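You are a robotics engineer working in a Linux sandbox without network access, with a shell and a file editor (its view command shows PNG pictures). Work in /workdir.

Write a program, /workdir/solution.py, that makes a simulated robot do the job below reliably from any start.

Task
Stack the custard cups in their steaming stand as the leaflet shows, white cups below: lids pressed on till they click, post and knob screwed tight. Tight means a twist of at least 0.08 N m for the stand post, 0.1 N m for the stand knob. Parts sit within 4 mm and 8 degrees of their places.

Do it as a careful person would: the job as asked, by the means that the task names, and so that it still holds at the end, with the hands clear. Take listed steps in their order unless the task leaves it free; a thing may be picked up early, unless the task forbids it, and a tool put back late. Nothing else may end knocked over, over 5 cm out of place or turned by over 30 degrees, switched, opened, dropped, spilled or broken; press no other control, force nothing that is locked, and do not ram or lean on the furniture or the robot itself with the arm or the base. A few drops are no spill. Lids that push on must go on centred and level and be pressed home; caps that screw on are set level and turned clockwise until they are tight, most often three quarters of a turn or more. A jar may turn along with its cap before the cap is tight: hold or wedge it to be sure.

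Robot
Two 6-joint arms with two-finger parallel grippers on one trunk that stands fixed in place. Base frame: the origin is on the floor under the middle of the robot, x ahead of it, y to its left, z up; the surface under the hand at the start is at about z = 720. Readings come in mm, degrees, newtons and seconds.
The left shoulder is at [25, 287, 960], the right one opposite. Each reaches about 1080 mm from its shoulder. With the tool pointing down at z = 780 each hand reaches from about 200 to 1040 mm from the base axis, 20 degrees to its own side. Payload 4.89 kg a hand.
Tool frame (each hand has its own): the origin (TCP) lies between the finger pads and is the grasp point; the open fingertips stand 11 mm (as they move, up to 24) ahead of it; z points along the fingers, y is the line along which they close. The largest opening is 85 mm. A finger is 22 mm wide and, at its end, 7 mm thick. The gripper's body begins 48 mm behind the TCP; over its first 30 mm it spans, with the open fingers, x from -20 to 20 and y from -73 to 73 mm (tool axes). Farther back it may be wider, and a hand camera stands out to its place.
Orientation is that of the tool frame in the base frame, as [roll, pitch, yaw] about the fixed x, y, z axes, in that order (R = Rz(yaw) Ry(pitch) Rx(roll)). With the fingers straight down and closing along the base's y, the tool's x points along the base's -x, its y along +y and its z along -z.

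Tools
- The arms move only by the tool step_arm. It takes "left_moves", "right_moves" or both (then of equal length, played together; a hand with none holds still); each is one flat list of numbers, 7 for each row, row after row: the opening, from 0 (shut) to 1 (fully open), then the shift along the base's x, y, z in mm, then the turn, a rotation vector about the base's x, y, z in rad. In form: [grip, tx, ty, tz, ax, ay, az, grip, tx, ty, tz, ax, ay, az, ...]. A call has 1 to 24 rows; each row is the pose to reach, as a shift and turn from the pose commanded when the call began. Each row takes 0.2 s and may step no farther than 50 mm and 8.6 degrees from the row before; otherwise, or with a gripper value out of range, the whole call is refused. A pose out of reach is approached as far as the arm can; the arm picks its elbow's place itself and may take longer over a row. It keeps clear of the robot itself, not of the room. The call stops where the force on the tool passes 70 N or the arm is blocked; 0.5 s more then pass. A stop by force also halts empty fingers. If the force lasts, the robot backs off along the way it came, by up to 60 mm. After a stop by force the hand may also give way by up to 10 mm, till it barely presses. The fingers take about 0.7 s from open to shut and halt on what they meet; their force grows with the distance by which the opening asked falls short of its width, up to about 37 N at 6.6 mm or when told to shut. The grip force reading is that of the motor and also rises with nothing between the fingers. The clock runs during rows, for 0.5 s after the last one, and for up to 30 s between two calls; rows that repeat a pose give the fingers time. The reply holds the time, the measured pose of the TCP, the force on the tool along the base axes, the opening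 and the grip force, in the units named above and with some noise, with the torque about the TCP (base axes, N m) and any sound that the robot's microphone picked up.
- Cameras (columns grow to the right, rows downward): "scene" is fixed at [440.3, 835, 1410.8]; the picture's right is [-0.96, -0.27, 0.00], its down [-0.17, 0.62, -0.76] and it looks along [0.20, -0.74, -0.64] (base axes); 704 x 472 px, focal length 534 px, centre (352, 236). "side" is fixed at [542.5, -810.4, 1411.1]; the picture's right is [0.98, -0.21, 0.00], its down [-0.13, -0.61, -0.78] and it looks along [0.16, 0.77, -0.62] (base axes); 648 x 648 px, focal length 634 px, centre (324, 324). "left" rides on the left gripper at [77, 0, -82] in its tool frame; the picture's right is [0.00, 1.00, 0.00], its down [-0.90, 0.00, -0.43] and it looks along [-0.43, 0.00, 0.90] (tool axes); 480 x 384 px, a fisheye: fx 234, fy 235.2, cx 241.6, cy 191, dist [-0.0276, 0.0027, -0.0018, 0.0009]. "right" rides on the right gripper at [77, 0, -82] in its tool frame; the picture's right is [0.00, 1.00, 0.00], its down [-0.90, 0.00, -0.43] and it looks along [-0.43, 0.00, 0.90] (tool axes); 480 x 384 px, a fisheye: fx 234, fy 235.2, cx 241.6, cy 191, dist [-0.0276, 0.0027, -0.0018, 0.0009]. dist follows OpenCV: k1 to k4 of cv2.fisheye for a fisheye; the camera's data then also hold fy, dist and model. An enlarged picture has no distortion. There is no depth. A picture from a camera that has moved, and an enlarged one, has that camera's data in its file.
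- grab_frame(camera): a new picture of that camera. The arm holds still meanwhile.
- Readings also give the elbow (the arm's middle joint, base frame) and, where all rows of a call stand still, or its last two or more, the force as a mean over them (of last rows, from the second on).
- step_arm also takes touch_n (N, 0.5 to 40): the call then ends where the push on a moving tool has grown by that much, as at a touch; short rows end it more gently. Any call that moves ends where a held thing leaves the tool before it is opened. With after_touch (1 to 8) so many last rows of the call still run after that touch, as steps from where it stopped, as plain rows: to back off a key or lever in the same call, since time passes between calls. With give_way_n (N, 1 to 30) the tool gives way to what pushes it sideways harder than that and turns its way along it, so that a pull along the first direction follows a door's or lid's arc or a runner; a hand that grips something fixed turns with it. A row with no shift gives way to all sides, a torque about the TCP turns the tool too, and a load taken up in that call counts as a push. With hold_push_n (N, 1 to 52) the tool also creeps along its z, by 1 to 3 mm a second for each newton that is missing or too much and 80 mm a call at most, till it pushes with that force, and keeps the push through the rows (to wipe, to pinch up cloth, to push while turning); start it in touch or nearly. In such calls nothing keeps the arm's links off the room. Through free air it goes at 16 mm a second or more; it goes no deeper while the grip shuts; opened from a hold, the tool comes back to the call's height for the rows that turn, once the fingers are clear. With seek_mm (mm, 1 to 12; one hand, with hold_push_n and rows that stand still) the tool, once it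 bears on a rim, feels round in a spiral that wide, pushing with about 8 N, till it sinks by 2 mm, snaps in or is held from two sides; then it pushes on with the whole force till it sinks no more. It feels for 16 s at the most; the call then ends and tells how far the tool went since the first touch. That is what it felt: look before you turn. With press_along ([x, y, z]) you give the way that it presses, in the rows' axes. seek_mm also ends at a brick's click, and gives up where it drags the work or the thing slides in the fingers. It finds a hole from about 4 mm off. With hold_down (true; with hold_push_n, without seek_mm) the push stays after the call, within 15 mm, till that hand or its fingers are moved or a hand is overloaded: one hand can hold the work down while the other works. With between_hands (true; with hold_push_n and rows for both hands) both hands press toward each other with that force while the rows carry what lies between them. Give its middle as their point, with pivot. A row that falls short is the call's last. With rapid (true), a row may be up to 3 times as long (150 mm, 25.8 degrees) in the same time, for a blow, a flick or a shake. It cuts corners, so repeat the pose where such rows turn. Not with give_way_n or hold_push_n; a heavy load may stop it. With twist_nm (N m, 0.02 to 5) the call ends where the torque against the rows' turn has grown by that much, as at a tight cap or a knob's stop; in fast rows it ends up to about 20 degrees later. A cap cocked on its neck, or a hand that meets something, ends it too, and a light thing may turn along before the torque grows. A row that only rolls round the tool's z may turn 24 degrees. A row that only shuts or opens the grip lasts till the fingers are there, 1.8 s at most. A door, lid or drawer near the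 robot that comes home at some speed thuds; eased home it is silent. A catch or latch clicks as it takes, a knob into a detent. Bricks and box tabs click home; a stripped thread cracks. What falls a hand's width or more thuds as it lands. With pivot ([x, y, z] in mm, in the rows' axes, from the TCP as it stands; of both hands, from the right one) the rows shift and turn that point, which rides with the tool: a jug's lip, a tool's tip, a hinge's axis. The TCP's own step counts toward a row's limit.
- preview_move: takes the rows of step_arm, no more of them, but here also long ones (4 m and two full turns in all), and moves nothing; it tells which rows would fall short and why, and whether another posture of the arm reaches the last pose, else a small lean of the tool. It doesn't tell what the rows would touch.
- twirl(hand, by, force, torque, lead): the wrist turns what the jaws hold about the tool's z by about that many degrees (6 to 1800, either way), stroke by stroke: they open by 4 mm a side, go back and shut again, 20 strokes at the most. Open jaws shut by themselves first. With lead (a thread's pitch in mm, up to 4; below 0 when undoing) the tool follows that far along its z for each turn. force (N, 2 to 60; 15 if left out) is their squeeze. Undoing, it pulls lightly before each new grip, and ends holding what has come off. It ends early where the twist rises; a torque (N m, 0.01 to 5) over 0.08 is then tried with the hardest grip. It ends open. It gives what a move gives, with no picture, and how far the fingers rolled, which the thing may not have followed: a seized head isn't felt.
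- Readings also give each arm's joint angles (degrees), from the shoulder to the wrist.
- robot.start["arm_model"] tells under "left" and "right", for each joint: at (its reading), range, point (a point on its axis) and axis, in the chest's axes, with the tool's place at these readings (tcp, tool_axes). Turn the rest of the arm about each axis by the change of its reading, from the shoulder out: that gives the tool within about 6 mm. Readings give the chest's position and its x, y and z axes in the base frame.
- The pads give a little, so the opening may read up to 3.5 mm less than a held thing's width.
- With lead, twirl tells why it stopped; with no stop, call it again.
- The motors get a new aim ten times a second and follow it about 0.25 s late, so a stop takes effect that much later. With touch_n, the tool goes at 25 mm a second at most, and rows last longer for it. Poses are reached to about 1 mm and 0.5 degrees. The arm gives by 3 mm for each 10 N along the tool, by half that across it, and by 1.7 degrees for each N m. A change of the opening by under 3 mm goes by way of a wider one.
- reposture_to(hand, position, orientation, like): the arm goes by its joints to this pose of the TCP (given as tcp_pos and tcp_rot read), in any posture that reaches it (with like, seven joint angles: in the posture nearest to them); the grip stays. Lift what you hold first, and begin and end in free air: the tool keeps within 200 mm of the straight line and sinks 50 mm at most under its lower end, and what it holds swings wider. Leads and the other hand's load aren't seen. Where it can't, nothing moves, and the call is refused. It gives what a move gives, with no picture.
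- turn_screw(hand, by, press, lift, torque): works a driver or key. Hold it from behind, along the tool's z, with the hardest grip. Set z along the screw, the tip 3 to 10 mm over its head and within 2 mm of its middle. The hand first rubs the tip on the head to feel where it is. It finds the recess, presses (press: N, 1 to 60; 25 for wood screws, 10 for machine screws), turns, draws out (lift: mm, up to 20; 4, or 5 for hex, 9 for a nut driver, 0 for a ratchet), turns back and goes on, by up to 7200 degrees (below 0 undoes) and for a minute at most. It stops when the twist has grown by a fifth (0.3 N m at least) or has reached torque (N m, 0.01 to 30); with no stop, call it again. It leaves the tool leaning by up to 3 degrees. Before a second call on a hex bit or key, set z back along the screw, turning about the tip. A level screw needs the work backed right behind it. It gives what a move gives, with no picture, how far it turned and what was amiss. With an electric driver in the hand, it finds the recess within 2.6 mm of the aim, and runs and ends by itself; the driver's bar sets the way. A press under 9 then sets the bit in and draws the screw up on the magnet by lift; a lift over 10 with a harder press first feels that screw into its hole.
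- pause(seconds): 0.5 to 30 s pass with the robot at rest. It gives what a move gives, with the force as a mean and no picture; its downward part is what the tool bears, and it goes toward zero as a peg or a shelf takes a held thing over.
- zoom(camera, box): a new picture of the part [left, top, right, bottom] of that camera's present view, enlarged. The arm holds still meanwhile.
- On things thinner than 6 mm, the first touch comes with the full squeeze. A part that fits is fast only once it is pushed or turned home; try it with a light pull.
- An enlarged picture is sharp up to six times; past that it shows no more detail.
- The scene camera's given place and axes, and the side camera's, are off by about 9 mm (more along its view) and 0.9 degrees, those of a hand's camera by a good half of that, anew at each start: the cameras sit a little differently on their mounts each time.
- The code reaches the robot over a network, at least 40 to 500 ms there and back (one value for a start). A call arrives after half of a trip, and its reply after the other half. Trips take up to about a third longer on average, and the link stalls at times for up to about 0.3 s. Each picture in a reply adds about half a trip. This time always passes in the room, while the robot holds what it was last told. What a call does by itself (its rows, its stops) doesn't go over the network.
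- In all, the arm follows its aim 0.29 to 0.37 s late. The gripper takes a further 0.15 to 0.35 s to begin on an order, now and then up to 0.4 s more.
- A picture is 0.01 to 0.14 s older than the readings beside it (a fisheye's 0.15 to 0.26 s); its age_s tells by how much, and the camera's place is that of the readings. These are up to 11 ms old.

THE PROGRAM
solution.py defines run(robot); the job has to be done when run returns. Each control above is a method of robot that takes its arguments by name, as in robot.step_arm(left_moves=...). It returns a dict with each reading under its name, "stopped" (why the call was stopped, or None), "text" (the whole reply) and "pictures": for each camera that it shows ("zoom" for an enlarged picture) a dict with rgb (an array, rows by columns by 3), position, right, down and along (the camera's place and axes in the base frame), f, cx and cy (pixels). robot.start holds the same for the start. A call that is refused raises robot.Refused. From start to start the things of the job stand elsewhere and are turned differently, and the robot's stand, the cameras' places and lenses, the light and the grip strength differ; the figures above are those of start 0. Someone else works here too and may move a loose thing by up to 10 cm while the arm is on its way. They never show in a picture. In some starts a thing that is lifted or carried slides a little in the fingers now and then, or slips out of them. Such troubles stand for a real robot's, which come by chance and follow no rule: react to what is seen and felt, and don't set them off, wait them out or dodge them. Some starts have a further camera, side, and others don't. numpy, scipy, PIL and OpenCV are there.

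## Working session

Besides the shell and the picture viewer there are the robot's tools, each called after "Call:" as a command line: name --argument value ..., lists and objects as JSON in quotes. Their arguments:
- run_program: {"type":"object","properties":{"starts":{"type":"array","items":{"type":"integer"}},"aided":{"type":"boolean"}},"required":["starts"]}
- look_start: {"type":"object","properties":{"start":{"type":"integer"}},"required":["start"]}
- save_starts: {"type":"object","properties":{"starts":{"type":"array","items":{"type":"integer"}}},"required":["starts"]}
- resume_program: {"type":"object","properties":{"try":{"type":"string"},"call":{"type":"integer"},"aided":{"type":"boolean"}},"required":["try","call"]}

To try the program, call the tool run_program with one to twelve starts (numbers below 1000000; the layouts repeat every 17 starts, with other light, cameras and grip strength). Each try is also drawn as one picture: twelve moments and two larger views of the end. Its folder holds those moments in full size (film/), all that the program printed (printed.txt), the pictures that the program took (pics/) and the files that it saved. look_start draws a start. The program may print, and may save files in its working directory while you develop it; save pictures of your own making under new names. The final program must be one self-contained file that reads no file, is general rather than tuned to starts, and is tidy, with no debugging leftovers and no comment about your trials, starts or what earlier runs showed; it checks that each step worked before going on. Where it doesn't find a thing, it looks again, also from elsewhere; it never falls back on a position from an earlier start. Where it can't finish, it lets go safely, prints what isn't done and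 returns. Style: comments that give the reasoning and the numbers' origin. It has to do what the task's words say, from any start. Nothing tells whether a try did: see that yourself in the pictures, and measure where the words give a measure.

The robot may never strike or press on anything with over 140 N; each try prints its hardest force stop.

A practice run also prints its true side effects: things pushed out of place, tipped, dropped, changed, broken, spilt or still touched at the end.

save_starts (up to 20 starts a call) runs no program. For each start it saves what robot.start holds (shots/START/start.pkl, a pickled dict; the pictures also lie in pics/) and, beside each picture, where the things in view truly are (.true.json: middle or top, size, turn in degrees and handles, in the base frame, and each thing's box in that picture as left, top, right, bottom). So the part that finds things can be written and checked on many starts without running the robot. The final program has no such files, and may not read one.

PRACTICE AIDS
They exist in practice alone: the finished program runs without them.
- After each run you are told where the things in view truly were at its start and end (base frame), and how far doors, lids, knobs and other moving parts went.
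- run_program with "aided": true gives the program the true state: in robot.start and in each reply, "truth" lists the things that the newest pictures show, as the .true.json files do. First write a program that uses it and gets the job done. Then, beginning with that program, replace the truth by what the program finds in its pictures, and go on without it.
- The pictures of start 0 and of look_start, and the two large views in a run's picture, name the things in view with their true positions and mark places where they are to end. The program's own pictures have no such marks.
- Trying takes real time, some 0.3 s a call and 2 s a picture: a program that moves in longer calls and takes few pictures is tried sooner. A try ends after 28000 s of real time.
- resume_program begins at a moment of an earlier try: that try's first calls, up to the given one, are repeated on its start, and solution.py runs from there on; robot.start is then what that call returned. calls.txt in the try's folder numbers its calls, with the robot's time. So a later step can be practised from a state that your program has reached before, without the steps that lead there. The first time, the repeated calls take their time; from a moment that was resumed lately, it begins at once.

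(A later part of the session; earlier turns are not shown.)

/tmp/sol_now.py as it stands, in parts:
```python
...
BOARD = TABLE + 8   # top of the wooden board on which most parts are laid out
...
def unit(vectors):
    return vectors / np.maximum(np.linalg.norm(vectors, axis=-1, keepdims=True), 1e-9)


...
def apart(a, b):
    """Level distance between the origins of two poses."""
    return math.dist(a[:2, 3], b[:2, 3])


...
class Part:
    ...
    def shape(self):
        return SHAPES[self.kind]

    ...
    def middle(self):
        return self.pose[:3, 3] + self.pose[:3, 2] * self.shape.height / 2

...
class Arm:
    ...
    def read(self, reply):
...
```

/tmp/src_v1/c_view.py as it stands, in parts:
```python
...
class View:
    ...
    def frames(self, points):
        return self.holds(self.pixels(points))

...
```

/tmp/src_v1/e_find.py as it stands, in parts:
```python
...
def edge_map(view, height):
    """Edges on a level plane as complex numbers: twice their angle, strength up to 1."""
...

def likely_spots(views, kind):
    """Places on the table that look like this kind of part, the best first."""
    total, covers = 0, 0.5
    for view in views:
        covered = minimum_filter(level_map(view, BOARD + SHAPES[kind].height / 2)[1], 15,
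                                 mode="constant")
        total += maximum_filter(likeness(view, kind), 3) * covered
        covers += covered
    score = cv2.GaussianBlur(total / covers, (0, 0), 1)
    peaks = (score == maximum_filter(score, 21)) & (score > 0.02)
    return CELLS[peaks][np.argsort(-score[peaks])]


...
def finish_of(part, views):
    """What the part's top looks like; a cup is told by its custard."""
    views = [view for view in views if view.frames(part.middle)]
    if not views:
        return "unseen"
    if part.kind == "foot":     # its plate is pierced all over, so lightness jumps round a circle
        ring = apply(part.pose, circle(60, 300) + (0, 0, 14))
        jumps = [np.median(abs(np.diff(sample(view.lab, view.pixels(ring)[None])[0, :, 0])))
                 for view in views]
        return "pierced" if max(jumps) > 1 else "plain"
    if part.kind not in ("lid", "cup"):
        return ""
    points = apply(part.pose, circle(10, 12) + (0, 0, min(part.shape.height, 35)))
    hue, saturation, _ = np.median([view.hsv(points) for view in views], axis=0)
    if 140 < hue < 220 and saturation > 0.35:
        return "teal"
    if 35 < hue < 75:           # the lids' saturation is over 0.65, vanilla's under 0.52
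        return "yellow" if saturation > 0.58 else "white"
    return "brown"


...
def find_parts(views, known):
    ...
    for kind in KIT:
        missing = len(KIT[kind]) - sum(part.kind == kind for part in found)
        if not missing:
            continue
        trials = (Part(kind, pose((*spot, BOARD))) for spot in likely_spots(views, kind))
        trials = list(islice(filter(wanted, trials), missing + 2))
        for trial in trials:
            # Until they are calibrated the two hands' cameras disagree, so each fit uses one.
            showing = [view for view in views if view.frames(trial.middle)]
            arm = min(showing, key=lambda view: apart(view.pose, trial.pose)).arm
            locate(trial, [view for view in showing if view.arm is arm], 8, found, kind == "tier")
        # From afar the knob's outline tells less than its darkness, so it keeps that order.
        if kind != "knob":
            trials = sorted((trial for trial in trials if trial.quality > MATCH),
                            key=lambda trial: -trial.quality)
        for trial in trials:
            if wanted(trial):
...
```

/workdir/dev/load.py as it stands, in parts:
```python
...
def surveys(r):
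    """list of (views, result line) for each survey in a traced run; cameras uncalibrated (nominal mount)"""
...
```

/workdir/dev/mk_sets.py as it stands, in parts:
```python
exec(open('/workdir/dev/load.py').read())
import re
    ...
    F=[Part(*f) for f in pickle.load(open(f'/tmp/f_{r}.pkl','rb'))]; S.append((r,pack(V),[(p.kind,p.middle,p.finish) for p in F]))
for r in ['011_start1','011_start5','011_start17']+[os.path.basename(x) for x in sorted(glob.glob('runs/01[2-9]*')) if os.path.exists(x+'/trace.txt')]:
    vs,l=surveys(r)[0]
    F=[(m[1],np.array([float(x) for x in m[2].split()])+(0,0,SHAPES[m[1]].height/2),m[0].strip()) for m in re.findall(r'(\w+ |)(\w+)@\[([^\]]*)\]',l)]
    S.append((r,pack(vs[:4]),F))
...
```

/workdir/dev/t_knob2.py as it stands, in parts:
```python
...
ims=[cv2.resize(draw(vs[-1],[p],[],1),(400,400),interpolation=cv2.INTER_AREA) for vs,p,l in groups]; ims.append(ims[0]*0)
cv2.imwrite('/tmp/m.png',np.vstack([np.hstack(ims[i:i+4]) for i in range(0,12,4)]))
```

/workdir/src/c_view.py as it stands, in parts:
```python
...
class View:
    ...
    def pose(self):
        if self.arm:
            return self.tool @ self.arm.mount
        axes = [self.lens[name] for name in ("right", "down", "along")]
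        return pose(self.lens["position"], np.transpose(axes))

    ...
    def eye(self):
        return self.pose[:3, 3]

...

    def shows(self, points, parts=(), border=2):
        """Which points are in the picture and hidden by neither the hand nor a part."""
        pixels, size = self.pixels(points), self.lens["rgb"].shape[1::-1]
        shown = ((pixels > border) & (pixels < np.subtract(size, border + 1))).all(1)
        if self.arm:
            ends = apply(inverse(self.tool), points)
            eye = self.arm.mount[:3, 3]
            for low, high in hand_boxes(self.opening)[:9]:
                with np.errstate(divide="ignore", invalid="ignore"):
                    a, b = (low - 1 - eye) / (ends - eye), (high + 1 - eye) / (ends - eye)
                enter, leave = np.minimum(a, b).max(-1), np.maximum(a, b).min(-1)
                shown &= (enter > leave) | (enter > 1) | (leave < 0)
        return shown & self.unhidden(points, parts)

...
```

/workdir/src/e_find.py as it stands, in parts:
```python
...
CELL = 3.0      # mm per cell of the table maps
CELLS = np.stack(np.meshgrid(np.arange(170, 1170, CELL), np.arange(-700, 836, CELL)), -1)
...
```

```bash
kill -- -$(cat /tmp/bash_jobs.1000/2fa083ee5740/pid); cd /workdir; cp src/e_find.py /tmp/e_generic.py; cp /tmp/src_v1/e_find.py src/e_find.py; python - <<'E'
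p='/workdir/src/e_find.py'; s=open(p).read()
s=s.replace("view.frames(part.middle)","view.frames(part)").replace("view.frames(trial.middle)","view.frames(trial)")
s=s.replace('''def likely_spots(views, kind):''','''def novelty(view, before, parts):
    """For each cell, how much of an edge there is that neither was there before nor is a known part's."""
    height = BOARD + 15
    new, old = abs(edge_map(view, height)), abs(edge_map(before, height))
    coarse = np.dstack([CELLS[::4, ::4] + 1.5 * CELL, np.full(CELLS[::4, ::4].shape[:2], BOARD)])
    points = coarse.reshape(-1, 3)
    ahead = points + unit(view.eye - points) * 0
    return (new - maximum_filter(old, 5)).clip(0)


def likely_spots(views, kind):''')
open(p,'w').write(s)
p='/workdir/src/c_view.py'; s=open(p).read()
s=s.replace('''    def shows(self, points, parts=(), border=2):
        """Which points are in the picture and hidden by neither the hand nor a part."""
        pixels, size = self.pixels(points), self.lens["rgb"].shape[1::-1]
        shown = ((pixels > border) & (pixels < np.subtract(size, border + 1))).all(1)
''','''    def frames(self, part):
        return self.shows(part.middle[None])[0]

    def shows(self, points, parts=()):
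        """Which points are in the picture and hidden by neither the hand nor a part."""
        pixels, size = self.pixels(points), self.lens["rgb"].shape[1::-1]
        shown = ((pixels > 2) & (pixels < np.subtract(size, 3))).all(1)
''')
open(p,'w').write(s)
E
cat > dev/t_nov.py <<'E'
exec(open('/workdir/dev/load.py').read())
import re
def parse(l): return [Part(m[1],pose([float(x) for x in m[2].split()]),m[0].strip()) for m in re.findall(r'(\w+ |)(\w+)@\[([^\]]*)\]',l)]
def nov(view,before,parts):
    new,old=abs(edge_map(view,BOARD+15)),abs(edge_map(before,BOARD+15))
    pts=np.dstack([CELLS[::4,::4]+1.5*CELL,np.full(CELLS[::4,::4].shape[:2],BOARD+15.)]); P=pts.reshape(-1,3)
    G=P+(P-view.eye)*(15/(view.eye[2]-P[:,2:]))
    free=(view.shows(G,parts)&before.shows(P)).reshape(pts.shape[:2]); free=minimum_filter(free,3).repeat(4,0).repeat(4,1)
    return (new-maximum_filter(old,5)).clip(0)*free,free
ims=[]
for r,i,lost in [('012_start38',1,(731,133)),('012_start37',1,(733,153)),('012_start45',1,(859,-272)),('012_start40',2,None),('011_start1',1,None),('011_start5',1,None),('011_start17',1,None),('012_start47',2,None)]:
    S=surveys(r); B=S[0][0][:4]; V=S[i][0][:4]; P=parse(S[i][1]); P0=parse(S[0][1])
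    foot=[p for p in P if p.kind=='foot'][0]
    stack=[p for p in P if apart(p.pose,foot.pose)<80]
    moved=[p for p in P if p not in stack and min(apart(p.pose,q.pose) for q in P0 if q.kind==p.kind)>12]
    known=[p for p in P if p not in moved]
    tot=0;cnt=0.5
    for v in V:
        b=min(B,key=lambda b:math.dist(b.eye,v.eye)); n,f=nov(v,b,known); tot=tot+n; cnt=cnt+f
    sc=cv2.GaussianBlur(tot/cnt,(0,0),14/CELL); pk=(sc==maximum_filter(sc,31))&(sc>0.004); o=np.argsort(-sc[pk])[:4]
    print(r,'offset',round(math.dist(b.eye,v.eye)),[(p.name,p.pose[:2,3].round()) for p in moved],[(c.astype(int).tolist(),round(float(s),3)) for c,s in zip(CELLS[pk][o],sc[pk][o])])
    ims.append(np.uint8((tot/cnt*600).clip(0,255))[50:700,100:])
cv2.imwrite('/tmp/m.png',np.vstack([np.hstack(ims[:4]),np.hstack(ims[4:])]))
E
python dev/t_nov.py
```

```text
012_start38 offset 37 [('white cup', array([731., 134.]))] [([722, 164], 0.207), ([928, 800], 0.125), ([784, 152], 0.114), ([1008, 834], 0.104)]
012_start37 offset 25 [('white cup', array([736., 148.])), ('knob', array([ 834., -340.]))] [([752, 150], 0.262), ([1038, 834], 0.052), ([840, 260], 0.048), ([1168, 274], 0.037)]
012_start45 offset 27 [('knob', array([ 836., -277.]))] [([824, -264], 0.351), ([524, 140], 0.243), ([676, 666], 0.232), ([524, -150], 0.223)]
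012_start40 offset 12 [('white cup', array([488., 462.]))] [([500, 450], 0.335), ([1004, 158], 0.046), ([756, -386], 0.045), ([948, 222], 0.038)]
011_start1 offset 31 [('white cup', array([682.,  80.]))] [([670, 64], 0.234), ([1014, 710], 0.175), ([916, -74], 0.107), ([854, 796], 0.102)]
011_start5 offset 48 [('white cup', array([835., 322.]))] [([836, 328], 0.337), ([1146, 108], 0.073), ([1168, -6], 0.071), ([1168, 732], 0.061)]
011_start17 offset 10 [('white cup', array([681.,  -9.]))] [([700, -20], 0.327), ([892, 256], 0.063), ([808, 314], 0.05), ([814, 204], 0.035)]
012_start47 offset 22 [] [([570, -222], 0.288), ([566, 106], 0.235), ([562, 234], 0.145), ([658, -394], 0.12)]
```

View /tmp/m.png

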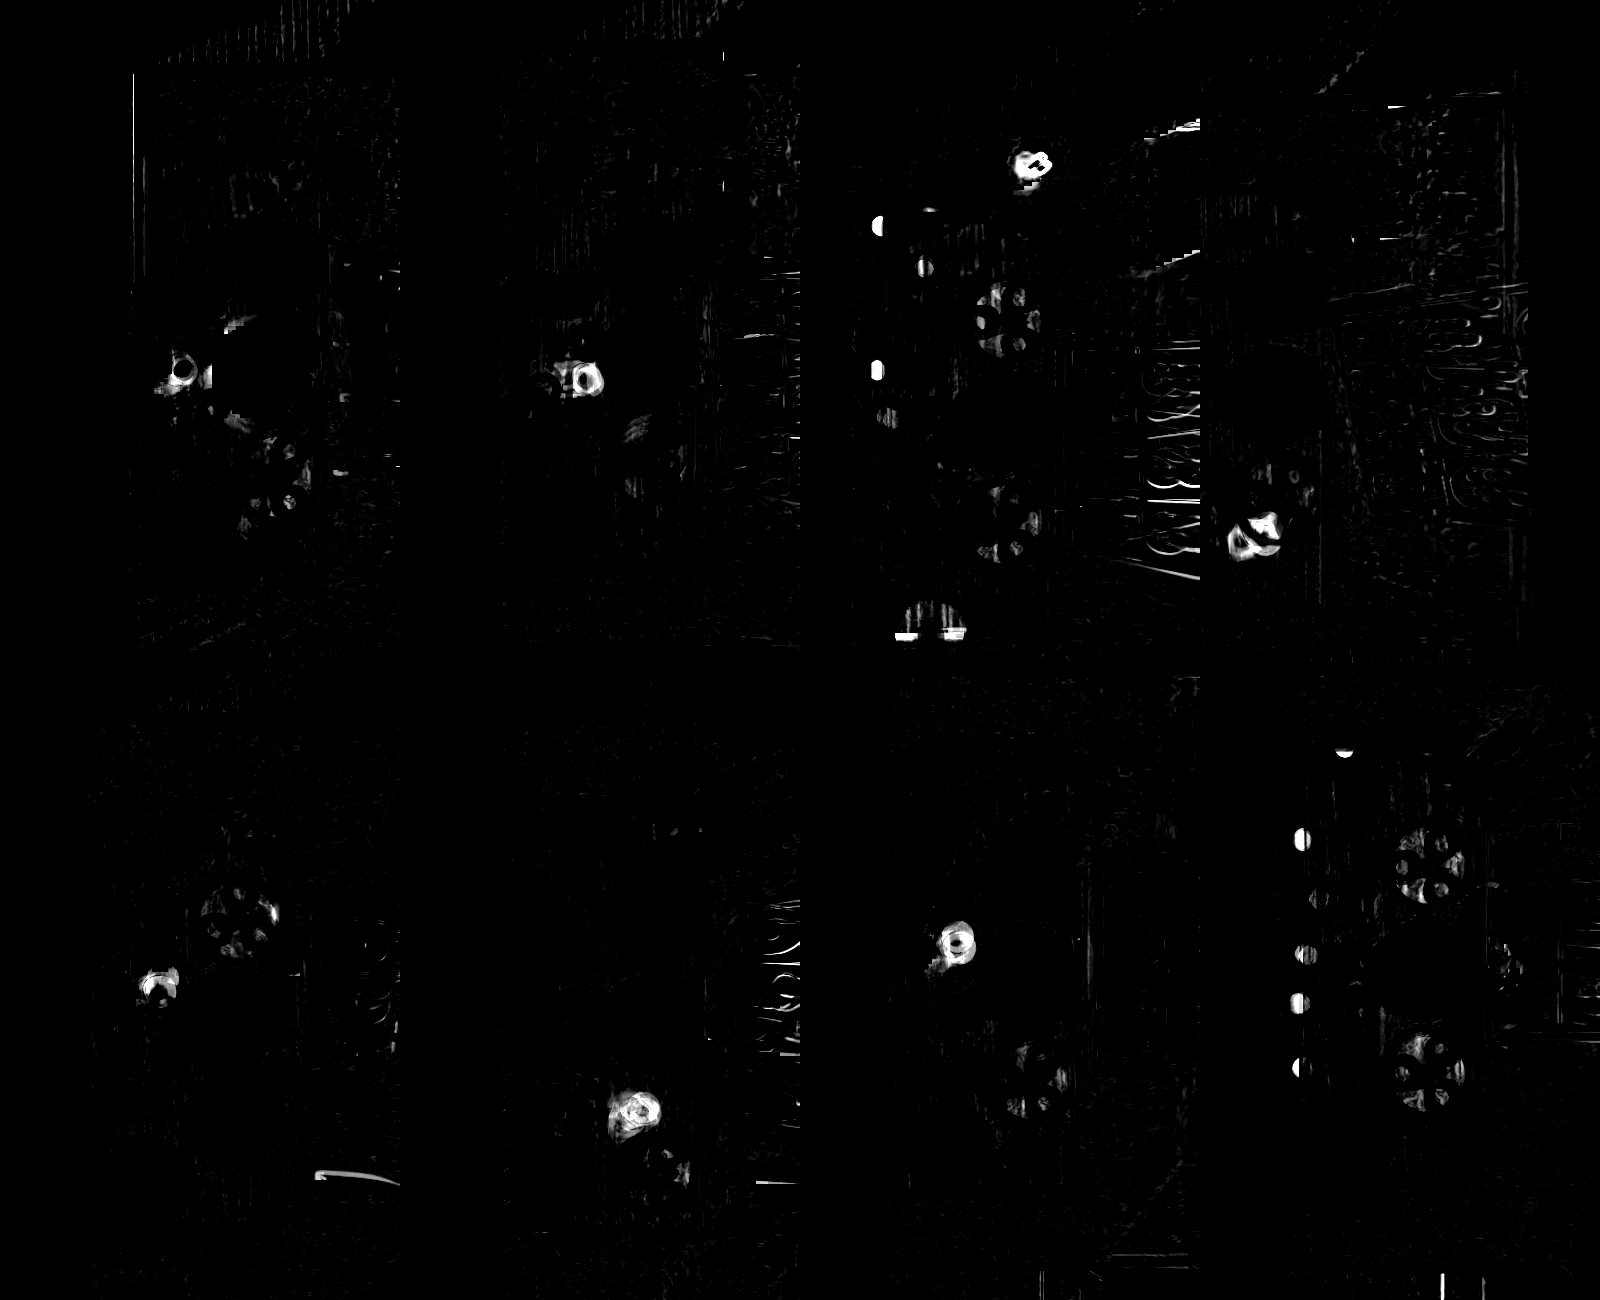

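```bash
cd /workdir; ls; ls dev src; wc -l src/*.py; cat src/a_base.py
```

```text
dev
pics
runs
shots
solution.py
src
start0
dev:
base.py
build.sh
e1.py
e2.py
e3.py
e4.py
e5.py
e6.py
fit2.py
fitx.py
layouts.pkl
load.py
mk_layouts.py
mk_sets.py
mock.py
mont.py
raw.py
sets.pkl
sm.py
t_cal.py
t_cover.py
t_dims.py
t_find.py
t_knob.py
t_knob2.py
t_nov.py
t_plan.py
t_spots.py
trace.py

src:
a_base.py
b_arm.py
c_view.py
d_fit.py
e_find.py
f_plan.py
g_job.py
  214 src/a_base.py
  186 src/b_arm.py
  117 src/c_view.py
  150 src/d_fit.py
  180 src/e_find.py
  179 src/f_plan.py
  421 src/g_job.py
 1447 total
"""Stack six custard cups in their steaming stand, in the order of the leaflet.

Every part is round, so each is described by a few circles and walls, and is
located by laying that outline over the edges in the hand cameras' pictures.
A part is looked at before it is taken and again in the fingers before it is
set down; each step is then checked by touch, sound or a further picture.

Lengths are in mm, angles in degrees, forces in N and torques in N m.  Poses
are 4 x 4 matrices in the base frame unless they say otherwise.
"""
import math
from dataclasses import dataclass
from functools import cached_property
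from itertools import islice, product

import cv2
import numpy as np
from scipy.ndimage import gaussian_filter1d, maximum_filter, maximum_filter1d, minimum_filter
from scipy.optimize import least_squares
from scipy.signal import fftconvolve
from scipy.spatial.transform import Rotation

TABLE = 720.0       # height of the table, as the task gives it
BOARD = TABLE + 8   # top of the wooden board on which most parts are laid out


class Setback(Exception):
    """A step went wrong in a way that a fresh look and a new attempt may cure."""


# ------------------------------------------------------------------ geometry

X, Y, Z = np.eye(3)
DOWN = np.diag([-1.0, 1.0, -1.0])   # fingers down, camera on the robot's side


def turn(axis, degrees):
    return Rotation.from_rotvec(np.multiply.outer(np.radians(degrees), axis)).as_matrix()


def pose(position=(0, 0, 0), rotation=np.eye(3)):
    result = np.zeros(np.shape(rotation)[:-2] + (4, 4))
    result[..., :3, :3], result[..., :3, 3], result[..., 3, 3] = rotation, position, 1
    return result


def shifted(frame, shift):
    result = frame.copy()
    result[..., :3, 3] += shift
    return result


def apply(frame, points):
    return points @ np.swapaxes(frame[..., :3, :3], -1, -2) + frame[..., None, :3, 3]


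inverse = np.linalg.inv


def unit(vectors):
    return vectors / np.maximum(np.linalg.norm(vectors, axis=-1, keepdims=True), 1e-9)


def wrap(degrees, period=360):
    return (degrees + period / 2) % period - period / 2


def bearing(vector):
    return np.degrees(np.arctan2(vector[..., 1], vector[..., 0]))


def tilt(frame):
    return math.degrees(math.acos(np.clip(frame[2, 2], -1, 1)))


def upright(axis):
    """The smallest rotation that takes z to this axis."""
    return Rotation.align_vectors([axis], [Z])[0].as_matrix()


def apart(a, b):
    """Level distance between the origins of two poses."""
    return math.dist(a[:2, 3], b[:2, 3])


def circle(radius, count):
    angles = np.linspace(0, 2 * np.pi, count, endpoint=False)
    return radius * np.c_[np.cos(angles), np.sin(angles), np.zeros(count)]


# --------------------------------------------------------------------- parts

@dataclass
class Grasp:
    """A way to hold a part."""
    width: float    # of the part between the pads
    height: float   # of that place on the part
    bite: float     # how far the fingertips reach past it
    lean: float     # angle between the tool and the part's axis


def grasps(width, height, bite, leans):
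    """Grasps of one place, leaning toward and away from the camera's side."""
    return [Grasp(width, height, bite, lean)
            for lean in sorted({*leans, *(-lean for lean in leans)}, key=abs)]


@dataclass
class Shape:
    """A part in its own frame: the origin under its middle, z up its axis.

    The sizes are measured on the parts, from calibrated close-ups.
    """
    solids: list        # cones (x, y, z0, r0, z1, r1) that fill and hide space
    rims: list          # circles (x, y, z, r) that show as edges
    grasps: list        # the usual one first; those that lean over 60 degrees turn it over
    walls: tuple = ()   # cones whose sides show as edges
    backs: tuple = ()   # rounded rims (x, y, z, r, rounding), sharp only in silhouette
    flutes: float = 0   # share by which eight flutes make its widest radius swing

    @property
    def height(self):
        return max(solid[4] for solid in self.solids)

    @property
    def radius(self):
        return max(solid[5] for solid in self.solids)

    def spokes(self, radius, count):
        """Points round one of its circles, as shares of that circle's radius."""
        spokes = circle(1, count)
        if radius >= self.radius:
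            spokes *= 1 + self.flutes * np.cos(8 * np.radians(bearing(spokes)))[:, None]
        return spokes


PLATE = 4.0                 # thickness of a tier's plate
SEATS = circle(53.0, 3)     # middles of a tier's three rings
ROD, SPIGOT = (0, 0, 0, 8, 128, 8), (0, 0, 129, 3, 143, 3)
TUBE = (0, 0, PLATE, 13, 56, 13)
BOWL = (0, 0, 0, 23, 41, 26.2)
NECK = (0, 0, 0, 12, 18, 12)

SHAPES = {
    "foot": Shape(solids=[(0, 0, 10, 88, 14, 88), (0, 0, 14, 3, 28, 3)],
                  rims=[(0, 0, 14, 88)], walls=((0, 0, 17, 3, 28, 3),),
                  grasps=grasps(6, 24, 5, (0, 10, 20))),
    "post": Shape(solids=[ROD, SPIGOT], walls=(ROD, SPIGOT),
                  rims=[(0, 0, 0, 8), (0, 0, 128.2, 7.9), (0, 0, 143, 1.9)],
                  grasps=grasps(16, 108, 14, (0, 10, 20, 30, 40, 50)) + grasps(16, 70, 6, (90,))),
    "tier": Shape(solids=[(0, 0, 0, 85, 3.5, 85), TUBE], walls=(TUBE,),
                  rims=[(0, 0, 3.5, 85), (0, 0, 56, 12.9), (0, 0, 56, 8.7)]
                  + [(x, y, 11.6, r) for x, y, _ in SEATS for r in (24.6, 27.5)],
                  grasps=grasps(26, 44, 11, (0, 15, 30, 35, 40))),
    "cup": Shape(solids=[BOWL], walls=(BOWL,),
                 rims=[(0, 0, 0, 23), (0, 0, 41.5, 26.2), (0, 0, 42, 23.6)],
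                 grasps=grasps(52, 35, 11, (0, 5, 10, 20, 30, 45)) + grasps(50, 21, 8, (90, 135))),
    "lid": Shape(solids=[(0, 0, 0, 30, 10.4, 30)],
                 rims=[(0, 0, 0, 30)], backs=((0, 0, 11.3, 29.6, 0),),
                 grasps=grasps(60, 6, 4, (0, 5, 10, 15, 20))),
    "cover": Shape(solids=[(0, 0, 0, 82.5, 2.7, 82.5), (0, 0, 3, 14.9, 18, 14.9)],
                   rims=[(0, 0, 3.2, 78), (0, 0, 5.2, 81), (0, 0, 2.7, 83),
                         (0, 0, 18, 14.9), (0, 0, 18, 8.7)],
                   grasps=grasps(30, 12, 6, (0, 10, 20, 30))),
    "knob": Shape(solids=[NECK, (0, 0, 18, 17.5, 28.8, 17.5)], flutes=0.025,
                  rims=[(0, 0, 0, 12), (0, 0, 18, 17.95)], backs=((0, 0, 29.8, 17.95, 2.4),),
                  walls=(NECK, (0, 0, 18, 17.95, 27.4, 17.95)),
                  grasps=grasps(36, 24, 8, (0, 10, 20, 30, 45, 90)) + grasps(24, 6, 8, (135,))),
}


@dataclass(eq=False)
class Part:
    kind: str
    pose: np.ndarray
    finish: str = ""
    quality: float = 0.0    # how well its outline matched the last pictures

    @property
    def shape(self):
        return SHAPES[self.kind]

    @property
    def name(self):
        return f"{self.finish} {self.kind}".strip()

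    @property
    def middle(self):
        return self.pose[:3, 3] + self.pose[:3, 2] * self.shape.height / 2

    @property
    def bottom(self):
        return apply(self.pose, self.hull())[:, 2].min()

    def hull(self):
        """Points round its solids, in its own frame."""
        return np.vstack([circle(r, 8 + int(r / 2)) + (x, y, z)
                          for x, y, z0, r0, z1, r1 in self.shape.solids
                          for z, r in zip(np.linspace(z0, z1, 3), np.linspace(r0, r1, 3))])

    def columns(self):
        """Upright cylinders (x, y, radius, top) that cover it and all below it."""
        solids = self.shape.solids
        if self.kind == "tier":
            solids = solids + [(x, y, 0, 27.5, 12.5, 27.5) for x, y, _ in SEATS]
        slope = math.hypot(*self.pose[:2, 2])
        result = []
        for x, y, z0, r0, z1, r1 in solids:
            count = 1 + int((z1 - z0) * slope / 5)
            for share in np.linspace(1, 0, count):
                radius = r0 + (r1 - r0) * share
                p = self.pose @ (x, y, z0 + (z1 - z0) * share, 1)
                result.append((p[0], p[1], radius, p[2] + radius * slope))
        return result
```

```bash
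cd /workdir; cat src/b_arm.py src/c_view.py
```

```text
# ---------------------------------------------------------------------- arms

WIDEST = 85.0
REACH_MARGIN = 8     # the arm model is good to about 6 mm
ROLL_LIMIT = 165     # the last joint ends at 175 degrees either way
# Where the hand camera is meant to sit in the tool frame; its axes are the columns.
MOUNT = pose((77, 0, -82), np.array([[0, 1, 0], [-0.9023, 0, -0.4311], [-0.4311, 0, 0.9023]]).T)


def tip_depth(opening):
    """How far the fingertips stand ahead of the TCP: they swing on 57 mm links."""
    return 24.2 - 57 + math.sqrt(57 ** 2 - (opening / 2 - 5.5) ** 2)


def pointing(position, yaw=0, lean=0):
    """A tool pose with the fingers down, leaning away from the camera's side."""
    return pose(position, turn(Z, yaw) @ turn(Y, -lean) @ DOWN)


def hand_boxes(opening):
    """The hand as boxes (low corner, high corner) in the tool frame, measured on it."""
    half, tip = opening / 2, tip_depth(opening)
    finger = [((-11, half, tip - 6), (11, half + 7.5, tip)),
              ((-11, half, tip - 38), (11, half + 13, tip - 6)),
              ((-17, half + 1, tip - 56), (17, half + 32, tip - 38)),
              ((-19, half / 2 + 6, -92), (19, 63 + opening / 7, tip - 56))]
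    mirrored = [((a[0], -b[1], a[2]), (b[0], -a[1], b[2])) for a, b in finger]
    return np.array(finger + mirrored + [
        ((-19, -42, -98), (19, 42, -48)),       # palm
        ((-38, -22, -200), (38, 22, -98)),      # round body, as two crossed boxes
        ((-22, -38, -200), (22, 38, -98)),
        ((-55, -17, -118), (-31, 17, -82)),     # box opposite the camera
        ((38, -6, -125), (64, 6, -100)),        # camera bracket
        ((64, -14, -113), (98, 14, -80))])      # camera


def hand_points(opening):
    """Points on the hand's boxes, close enough that the post cannot pass between."""
    clouds = []
    for low, high in hand_boxes(opening):
        axes = [np.linspace(a, b, 2 + int((b - a) / step))
                for a, b, step in zip(low, high, (11, 11, 22))]
        grid = np.stack(np.meshgrid(*axes), -1).reshape(-1, 3)
        clouds.append(grid[((grid == low) | (grid == high)).any(1)])
    return np.vstack(clouds)


class Arm:
    """One arm with its hand, its camera and what it holds."""

    def __init__(self, robot, side):
        self.robot, self.side = robot, side
        self.lens = robot.start["pictures"][side]
        self.mount, self.calibrated = MOUNT, False
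        self.load = None        # the part in the fingers
        self.hold = None        # its pose in the tool frame
        self.clicked = False    # whether a click was heard since this was last reset
        self.read(robot.start)
        self.grip = min(self.opening, WIDEST)

        model = robot.start["arm_model"][side]
        points = np.array(model["point"]) + robot.start["chest position"]
        across = np.array(model["axis"][1])

        def link(a, b):
            return np.linalg.norm(np.cross(b - a, across))

        self.base = points[0]
        self.length = link(points[1], points[3]) + link(points[3], points[4])
        self.offset = (points[5] - points[0]) @ across
        self.wrist = abs((points[6] - points[5]) @ model["axis"][5])
        self.hand = abs((np.subtract(model["tcp"], model["point"][5])) @ model["axis"][6])

    def read(self, reply):
        self.reply = reply
        angles = Rotation.from_euler("xyz", reply[f"{self.side}_tcp_rot"], degrees=True)
        self.pose = self.aim = pose(reply[f"{self.side}_tcp_pos"], angles.as_matrix())
        self.opening = reply[f"{self.side}_opening"]
        self.force = np.array(reply.get(f"{self.side}_mean force", reply[f"{self.side}_ft_force"]))
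        self.clicked |= "click" in reply["text"]
        if self.load and self.opening < self.load.shape.width - 5.5:
            lost, self.load = self.load, None
            raise Setback(f"the {lost.name} slipped out of the fingers")
        if self.load:
            self.load.pose = self.pose @ self.hold
        return reply["stopped"]

    def posture(self, poses):
        """For tool poses: spare reach, the last joint's angle, the wrist joints' places."""
        z = poses[..., :3, 2]
        centre = poses[..., :3, 3] - self.hand * z
        out = centre - self.base
        distance = np.maximum(np.hypot(out[..., 0], out[..., 1]), abs(self.offset) + 1)
        azimuth = np.arctan2(out[..., 1], out[..., 0]) - np.arcsin(self.offset / distance)
        across = np.stack([-np.sin(azimuth), np.cos(azimuth), 0 * azimuth], -1)
        forward = unit(np.cross(z, across))
        inner = centre - self.wrist * forward
        outer = inner - self.offset * across
        spare = self.length - np.linalg.norm(outer - self.base, axis=-1)
        # Stay well off the wrist's singularity, and off the base, where the elbow folds up.
        sound = ((abs((z * across).sum(-1)) < 0.85) & (distance > 2 * abs(self.offset))
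                 & (spare < 0.75 * self.length))
        roll = np.degrees(np.arctan2(-(poses[..., :3, 1] * forward).sum(-1),
                                     -(poses[..., :3, 0] * forward).sum(-1)))
        return np.where(sound, spare, -1000), roll, np.stack([centre, inner, outer], -2)

    def reaches(self, poses, margin=REACH_MARGIN):
        spare, roll, _ = self.posture(poses)
        return (spare > margin) & (abs(roll) < ROLL_LIMIT)

    def drawn_in(self, goal, margin=REACH_MARGIN):
        """The pose, shifted toward or from the arm's base as little as it takes to reach it."""
        inward = unit((self.base - goal[:3, 3]) * (1, 1, 0))
        steps = np.outer(np.arange(0, 400, 4), (1, -1)).reshape(-1, 1)
        poses = pose(goal[:3, 3] + steps * inward, np.tile(goal[:3, :3], (len(steps), 1, 1)))
        return poses[np.argmax(self.posture(poses)[0] > margin)]

    def between(self, start, goal, shares):
        """Poses on the way; the hand swivels the way round that its last joint allows."""
        swivel = wrap(bearing(goal[:3, 1]) - bearing(start[:3, 1]))
        roll = self.posture(goal)[1] - self.posture(start)[1]
        swivel += 360 * round((roll - swivel) / 360)
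        rest = Rotation.from_matrix(turn(Z, -swivel) @ goal[:3, :3] @ start[:3, :3].T).as_rotvec()
        leaning = Rotation.from_rotvec(np.outer(shares, rest)).as_matrix()
        return pose(start[:3, 3] + np.outer(shares, goal[:3, 3] - start[:3, 3]),
                    turn(Z, swivel * shares) @ leaning @ start[:3, :3])

    def rows(self, start, goal, stride):
        """One pose for each row of step_arm, eased in and out."""
        trial = self.between(start, goal, np.linspace(0, 1, 9))[:, :3, :3]
        turns = Rotation.from_matrix(trial[1:] @ trial[:-1].transpose(0, 2, 1))
        angle = 8 * math.degrees(turns.magnitude().max())
        # A row may turn by 8.6 degrees.
        count = math.ceil(max(math.dist(start[:3, 3], goal[:3, 3]) / stride, angle / 8, 1))
        shares = np.arange(1, count + 1) / count
        if count > 1:
            shares = np.r_[0.35 / count, shares[:-1], 1 - 0.3 / count, 1]
        return list(self.between(start, goal, shares))

    def move(self, *waypoints, opening=None, stride=45, rest=1, **options):
        """Go through the waypoints; tells why the move was stopped, if it was."""
        if opening is not None:
            self.grip = np.clip(opening, 0, WIDEST)
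        way = [self.aim, *(waypoints or [self.aim])]
        rows = [row for start, goal in zip(way, way[1:]) for row in self.rows(start, goal, stride)]
        rows += rows[-1:] * rest
        # 21 rows of 8 degrees keep a call's rotation vectors under half a turn.
        for batch in np.array_split(np.array(rows), math.ceil(len(rows) / 21)):
            turns = Rotation.from_matrix(batch[:, :3, :3] @ self.aim[:3, :3].T).as_rotvec()
            table = np.c_[np.full(len(batch), self.grip / WIDEST),
                          batch[:, :3, 3] - self.aim[:3, 3], turns]
            stopped = self.read(self.robot.step_arm(
                **{f"{self.side}_moves": table.ravel().tolist()}, **options))
            if stopped:
                return stopped
            # Rows count from the commanded pose, which is not reported.  The joints
            # stick and slip by about 1 mm round it, so a small miss is mostly chance.
            miss = (self.pose - batch[-1])[:3, 3]
            if np.linalg.norm(miss) < 3 and "hold_push_n" not in options:
                self.aim = shifted(self.pose, -0.7 * miss)
        return None

    def go(self, *waypoints, **options):
        """A move that nothing should stop."""
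        stopped = self.move(*waypoints, **options)
        if stopped:
            raise Setback(f"the {self.side} arm was stopped: {stopped}")

    def picture(self, box):
        reply = self.robot.zoom(camera=self.side, box=[int(edge) for edge in box])
        return View(reply["pictures"]["zoom"], self)

    def look(self, parts, margin):
        """An enlarged picture of the hand camera that takes in the parts and a margin."""
        points = np.vstack([apply(part.pose, part.hull()) for part in parts])
        points = (points[:, None] + circle(margin, 4)).reshape(-1, 3)
        pixels = project(self.lens, apply(inverse(self.pose @ self.mount), points))
        size = np.array(self.lens["rgb"].shape[1::-1])
        # A box under a sixth of the picture's width would show no more detail.
        least = size[0] / 6
        low, high = pixels.min(0).clip(0, size), pixels.max(0).clip(0, size)
        middle = ((low + high) / 2).clip(least / 2, size - least / 2)
        return self.picture([*np.minimum(low, middle - least / 2),
                             *np.maximum(high, middle + least / 2)])


# ------------------------------------------------------------------ pictures

def project(lens, points):
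    """Pixels of points given in the camera's frame."""
    x, y, z = np.moveaxis(points, -1, 0)
    if lens.get("model") == "fisheye":
        radius = np.maximum(np.hypot(x, y), 1e-9)
        angle = np.arctan2(radius, z)
        scale = angle * np.polyval([*lens["dist"][::-1], 1], angle ** 2) / radius
    else:
        scale = 1 / np.maximum(z, 1e-3)
    return np.stack([lens["cx"] + lens["f"] * x * scale,
                     lens["cy"] + lens.get("fy", lens["f"]) * y * scale], -1)


def sample(image, pixels, beyond=cv2.BORDER_REPLICATE):
    pixels = np.clip(pixels, -10, 5000).astype(np.float32)
    return cv2.remap(image, pixels, None, cv2.INTER_LINEAR, borderMode=beyond)


class View:
    """A picture with the pose it was taken from."""

    def __init__(self, picture, arm=None):
        self.lens, self.arm = picture, arm
        if arm:
            self.tool, self.opening = arm.pose, arm.opening

    @cached_property
    def rgb(self):
        return self.lens["rgb"].astype(np.float32) / 255

    @cached_property
    def lab(self):
        """Colour counts for more than lightness here, in which shadows and gleams differ."""
        return cv2.cvtColor(self.rgb, cv2.COLOR_RGB2Lab) * np.float32([1, 1.5, 1.5])

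    @cached_property
    def edges(self):
        """Cosine and sine of twice each edge's normal, with a strength of up to 1.

        They are blurred by about a third of a degree, which forgives a rough guess.
        """
        size = self.lens["f"] / 300
        image = self.blurred(max(0.7, 0.6 * size))
        across, down = (cv2.Sobel(image, -1, *order, scale=size / 8) for order in ((1, 0), (0, 1)))
        doubled = np.dstack([(across ** 2 - down ** 2).sum(2), 2 * (across * down).sum(2)])
        doubled /= np.linalg.norm(doubled, axis=2, keepdims=True) + EK
        return cv2.GaussianBlur(doubled, (0, 0), EB * size)

    @property
    def pose(self):
        if self.arm:
            return self.tool @ self.arm.mount
        axes = [self.lens[name] for name in ("right", "down", "along")]
        return pose(self.lens["position"], np.transpose(axes))

    def blurred(self, sigma):
        return cv2.GaussianBlur(self.lab, (0, 0), sigma)

    @property
    def eye(self):
        return self.pose[:3, 3]

    def pixels(self, points):
        camera = self.pose
        return project(self.lens, (points - camera[:3, 3]) @ camera[:3, :3])

    def frames(self, part):
        return self.shows(part.middle[None])[0]

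    def shows(self, points, parts=()):
        """Which points are in the picture and hidden by neither the hand nor a part."""
        pixels, size = self.pixels(points), self.lens["rgb"].shape[1::-1]
        shown = ((pixels > 2) & (pixels < np.subtract(size, 3))).all(1)
        if self.arm:
            ends = apply(inverse(self.tool), points)
            eye = self.arm.mount[:3, 3]
            for low, high in hand_boxes(self.opening)[:9]:
                with np.errstate(divide="ignore", invalid="ignore"):
                    a, b = (low - 1 - eye) / (ends - eye), (high + 1 - eye) / (ends - eye)
                enter, leave = np.minimum(a, b).max(-1), np.maximum(a, b).min(-1)
                shown &= (enter > leave) | (enter > 1) | (leave < 0)
        return shown & self.unhidden(points, parts)

    def unhidden(self, points, parts):
        shown = np.ones(len(points), bool)
        sights = unit(points - self.eye)
        for part in parts:
            toward = part.middle - self.eye
            size = math.hypot(part.shape.radius, part.shape.height / 2)
            if (sights @ toward).max() ** 2 < toward @ toward - size ** 2:
                continue    # no line of sight comes near it
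            back = inverse(part.pose)
            ends = apply(back, points)
            rays = apply(back, self.eye[None]) - ends
            rise = np.where(abs(rays[:, 2]) < 1e-6, 1e-6, rays[:, 2])
            for x, y, z0, r0, z1, r1 in part.shape.solids:
                # A ray is deepest in a cone where it passes the axis, or at an end face.
                a, b = (z0 + 0.1 - ends[:, 2]) / rise, (z1 - 0.1 - ends[:, 2]) / rise
                first, last = np.maximum(np.minimum(a, b), 0), np.minimum(np.maximum(a, b), 1)
                offset = ends[:, :2] - (x, y)
                nearest = -(offset * rays[:, :2]).sum(1) / ((rays[:, :2] ** 2).sum(1) + 1e-9)
                for share in (first, last, np.clip(nearest, first, last)):
                    radius = r0 + (r1 - r0) * (ends[:, 2] + share * rise - z0) / (z1 - z0)
                    gap = np.linalg.norm(offset + share[:, None] * rays[:, :2], axis=1) - radius
                    shown &= (first > last) | (gap > -0.15)
        return shown

    def hsv(self, points):
        """Median hue (degrees), saturation and value at these points."""
        colour = np.median(sample(self.rgb, self.pixels(points)[None])[0], axis=0)
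        return cv2.cvtColor(colour[None, None], cv2.COLOR_RGB2HSV)[0, 0]

EK,EB=6,1.3
```

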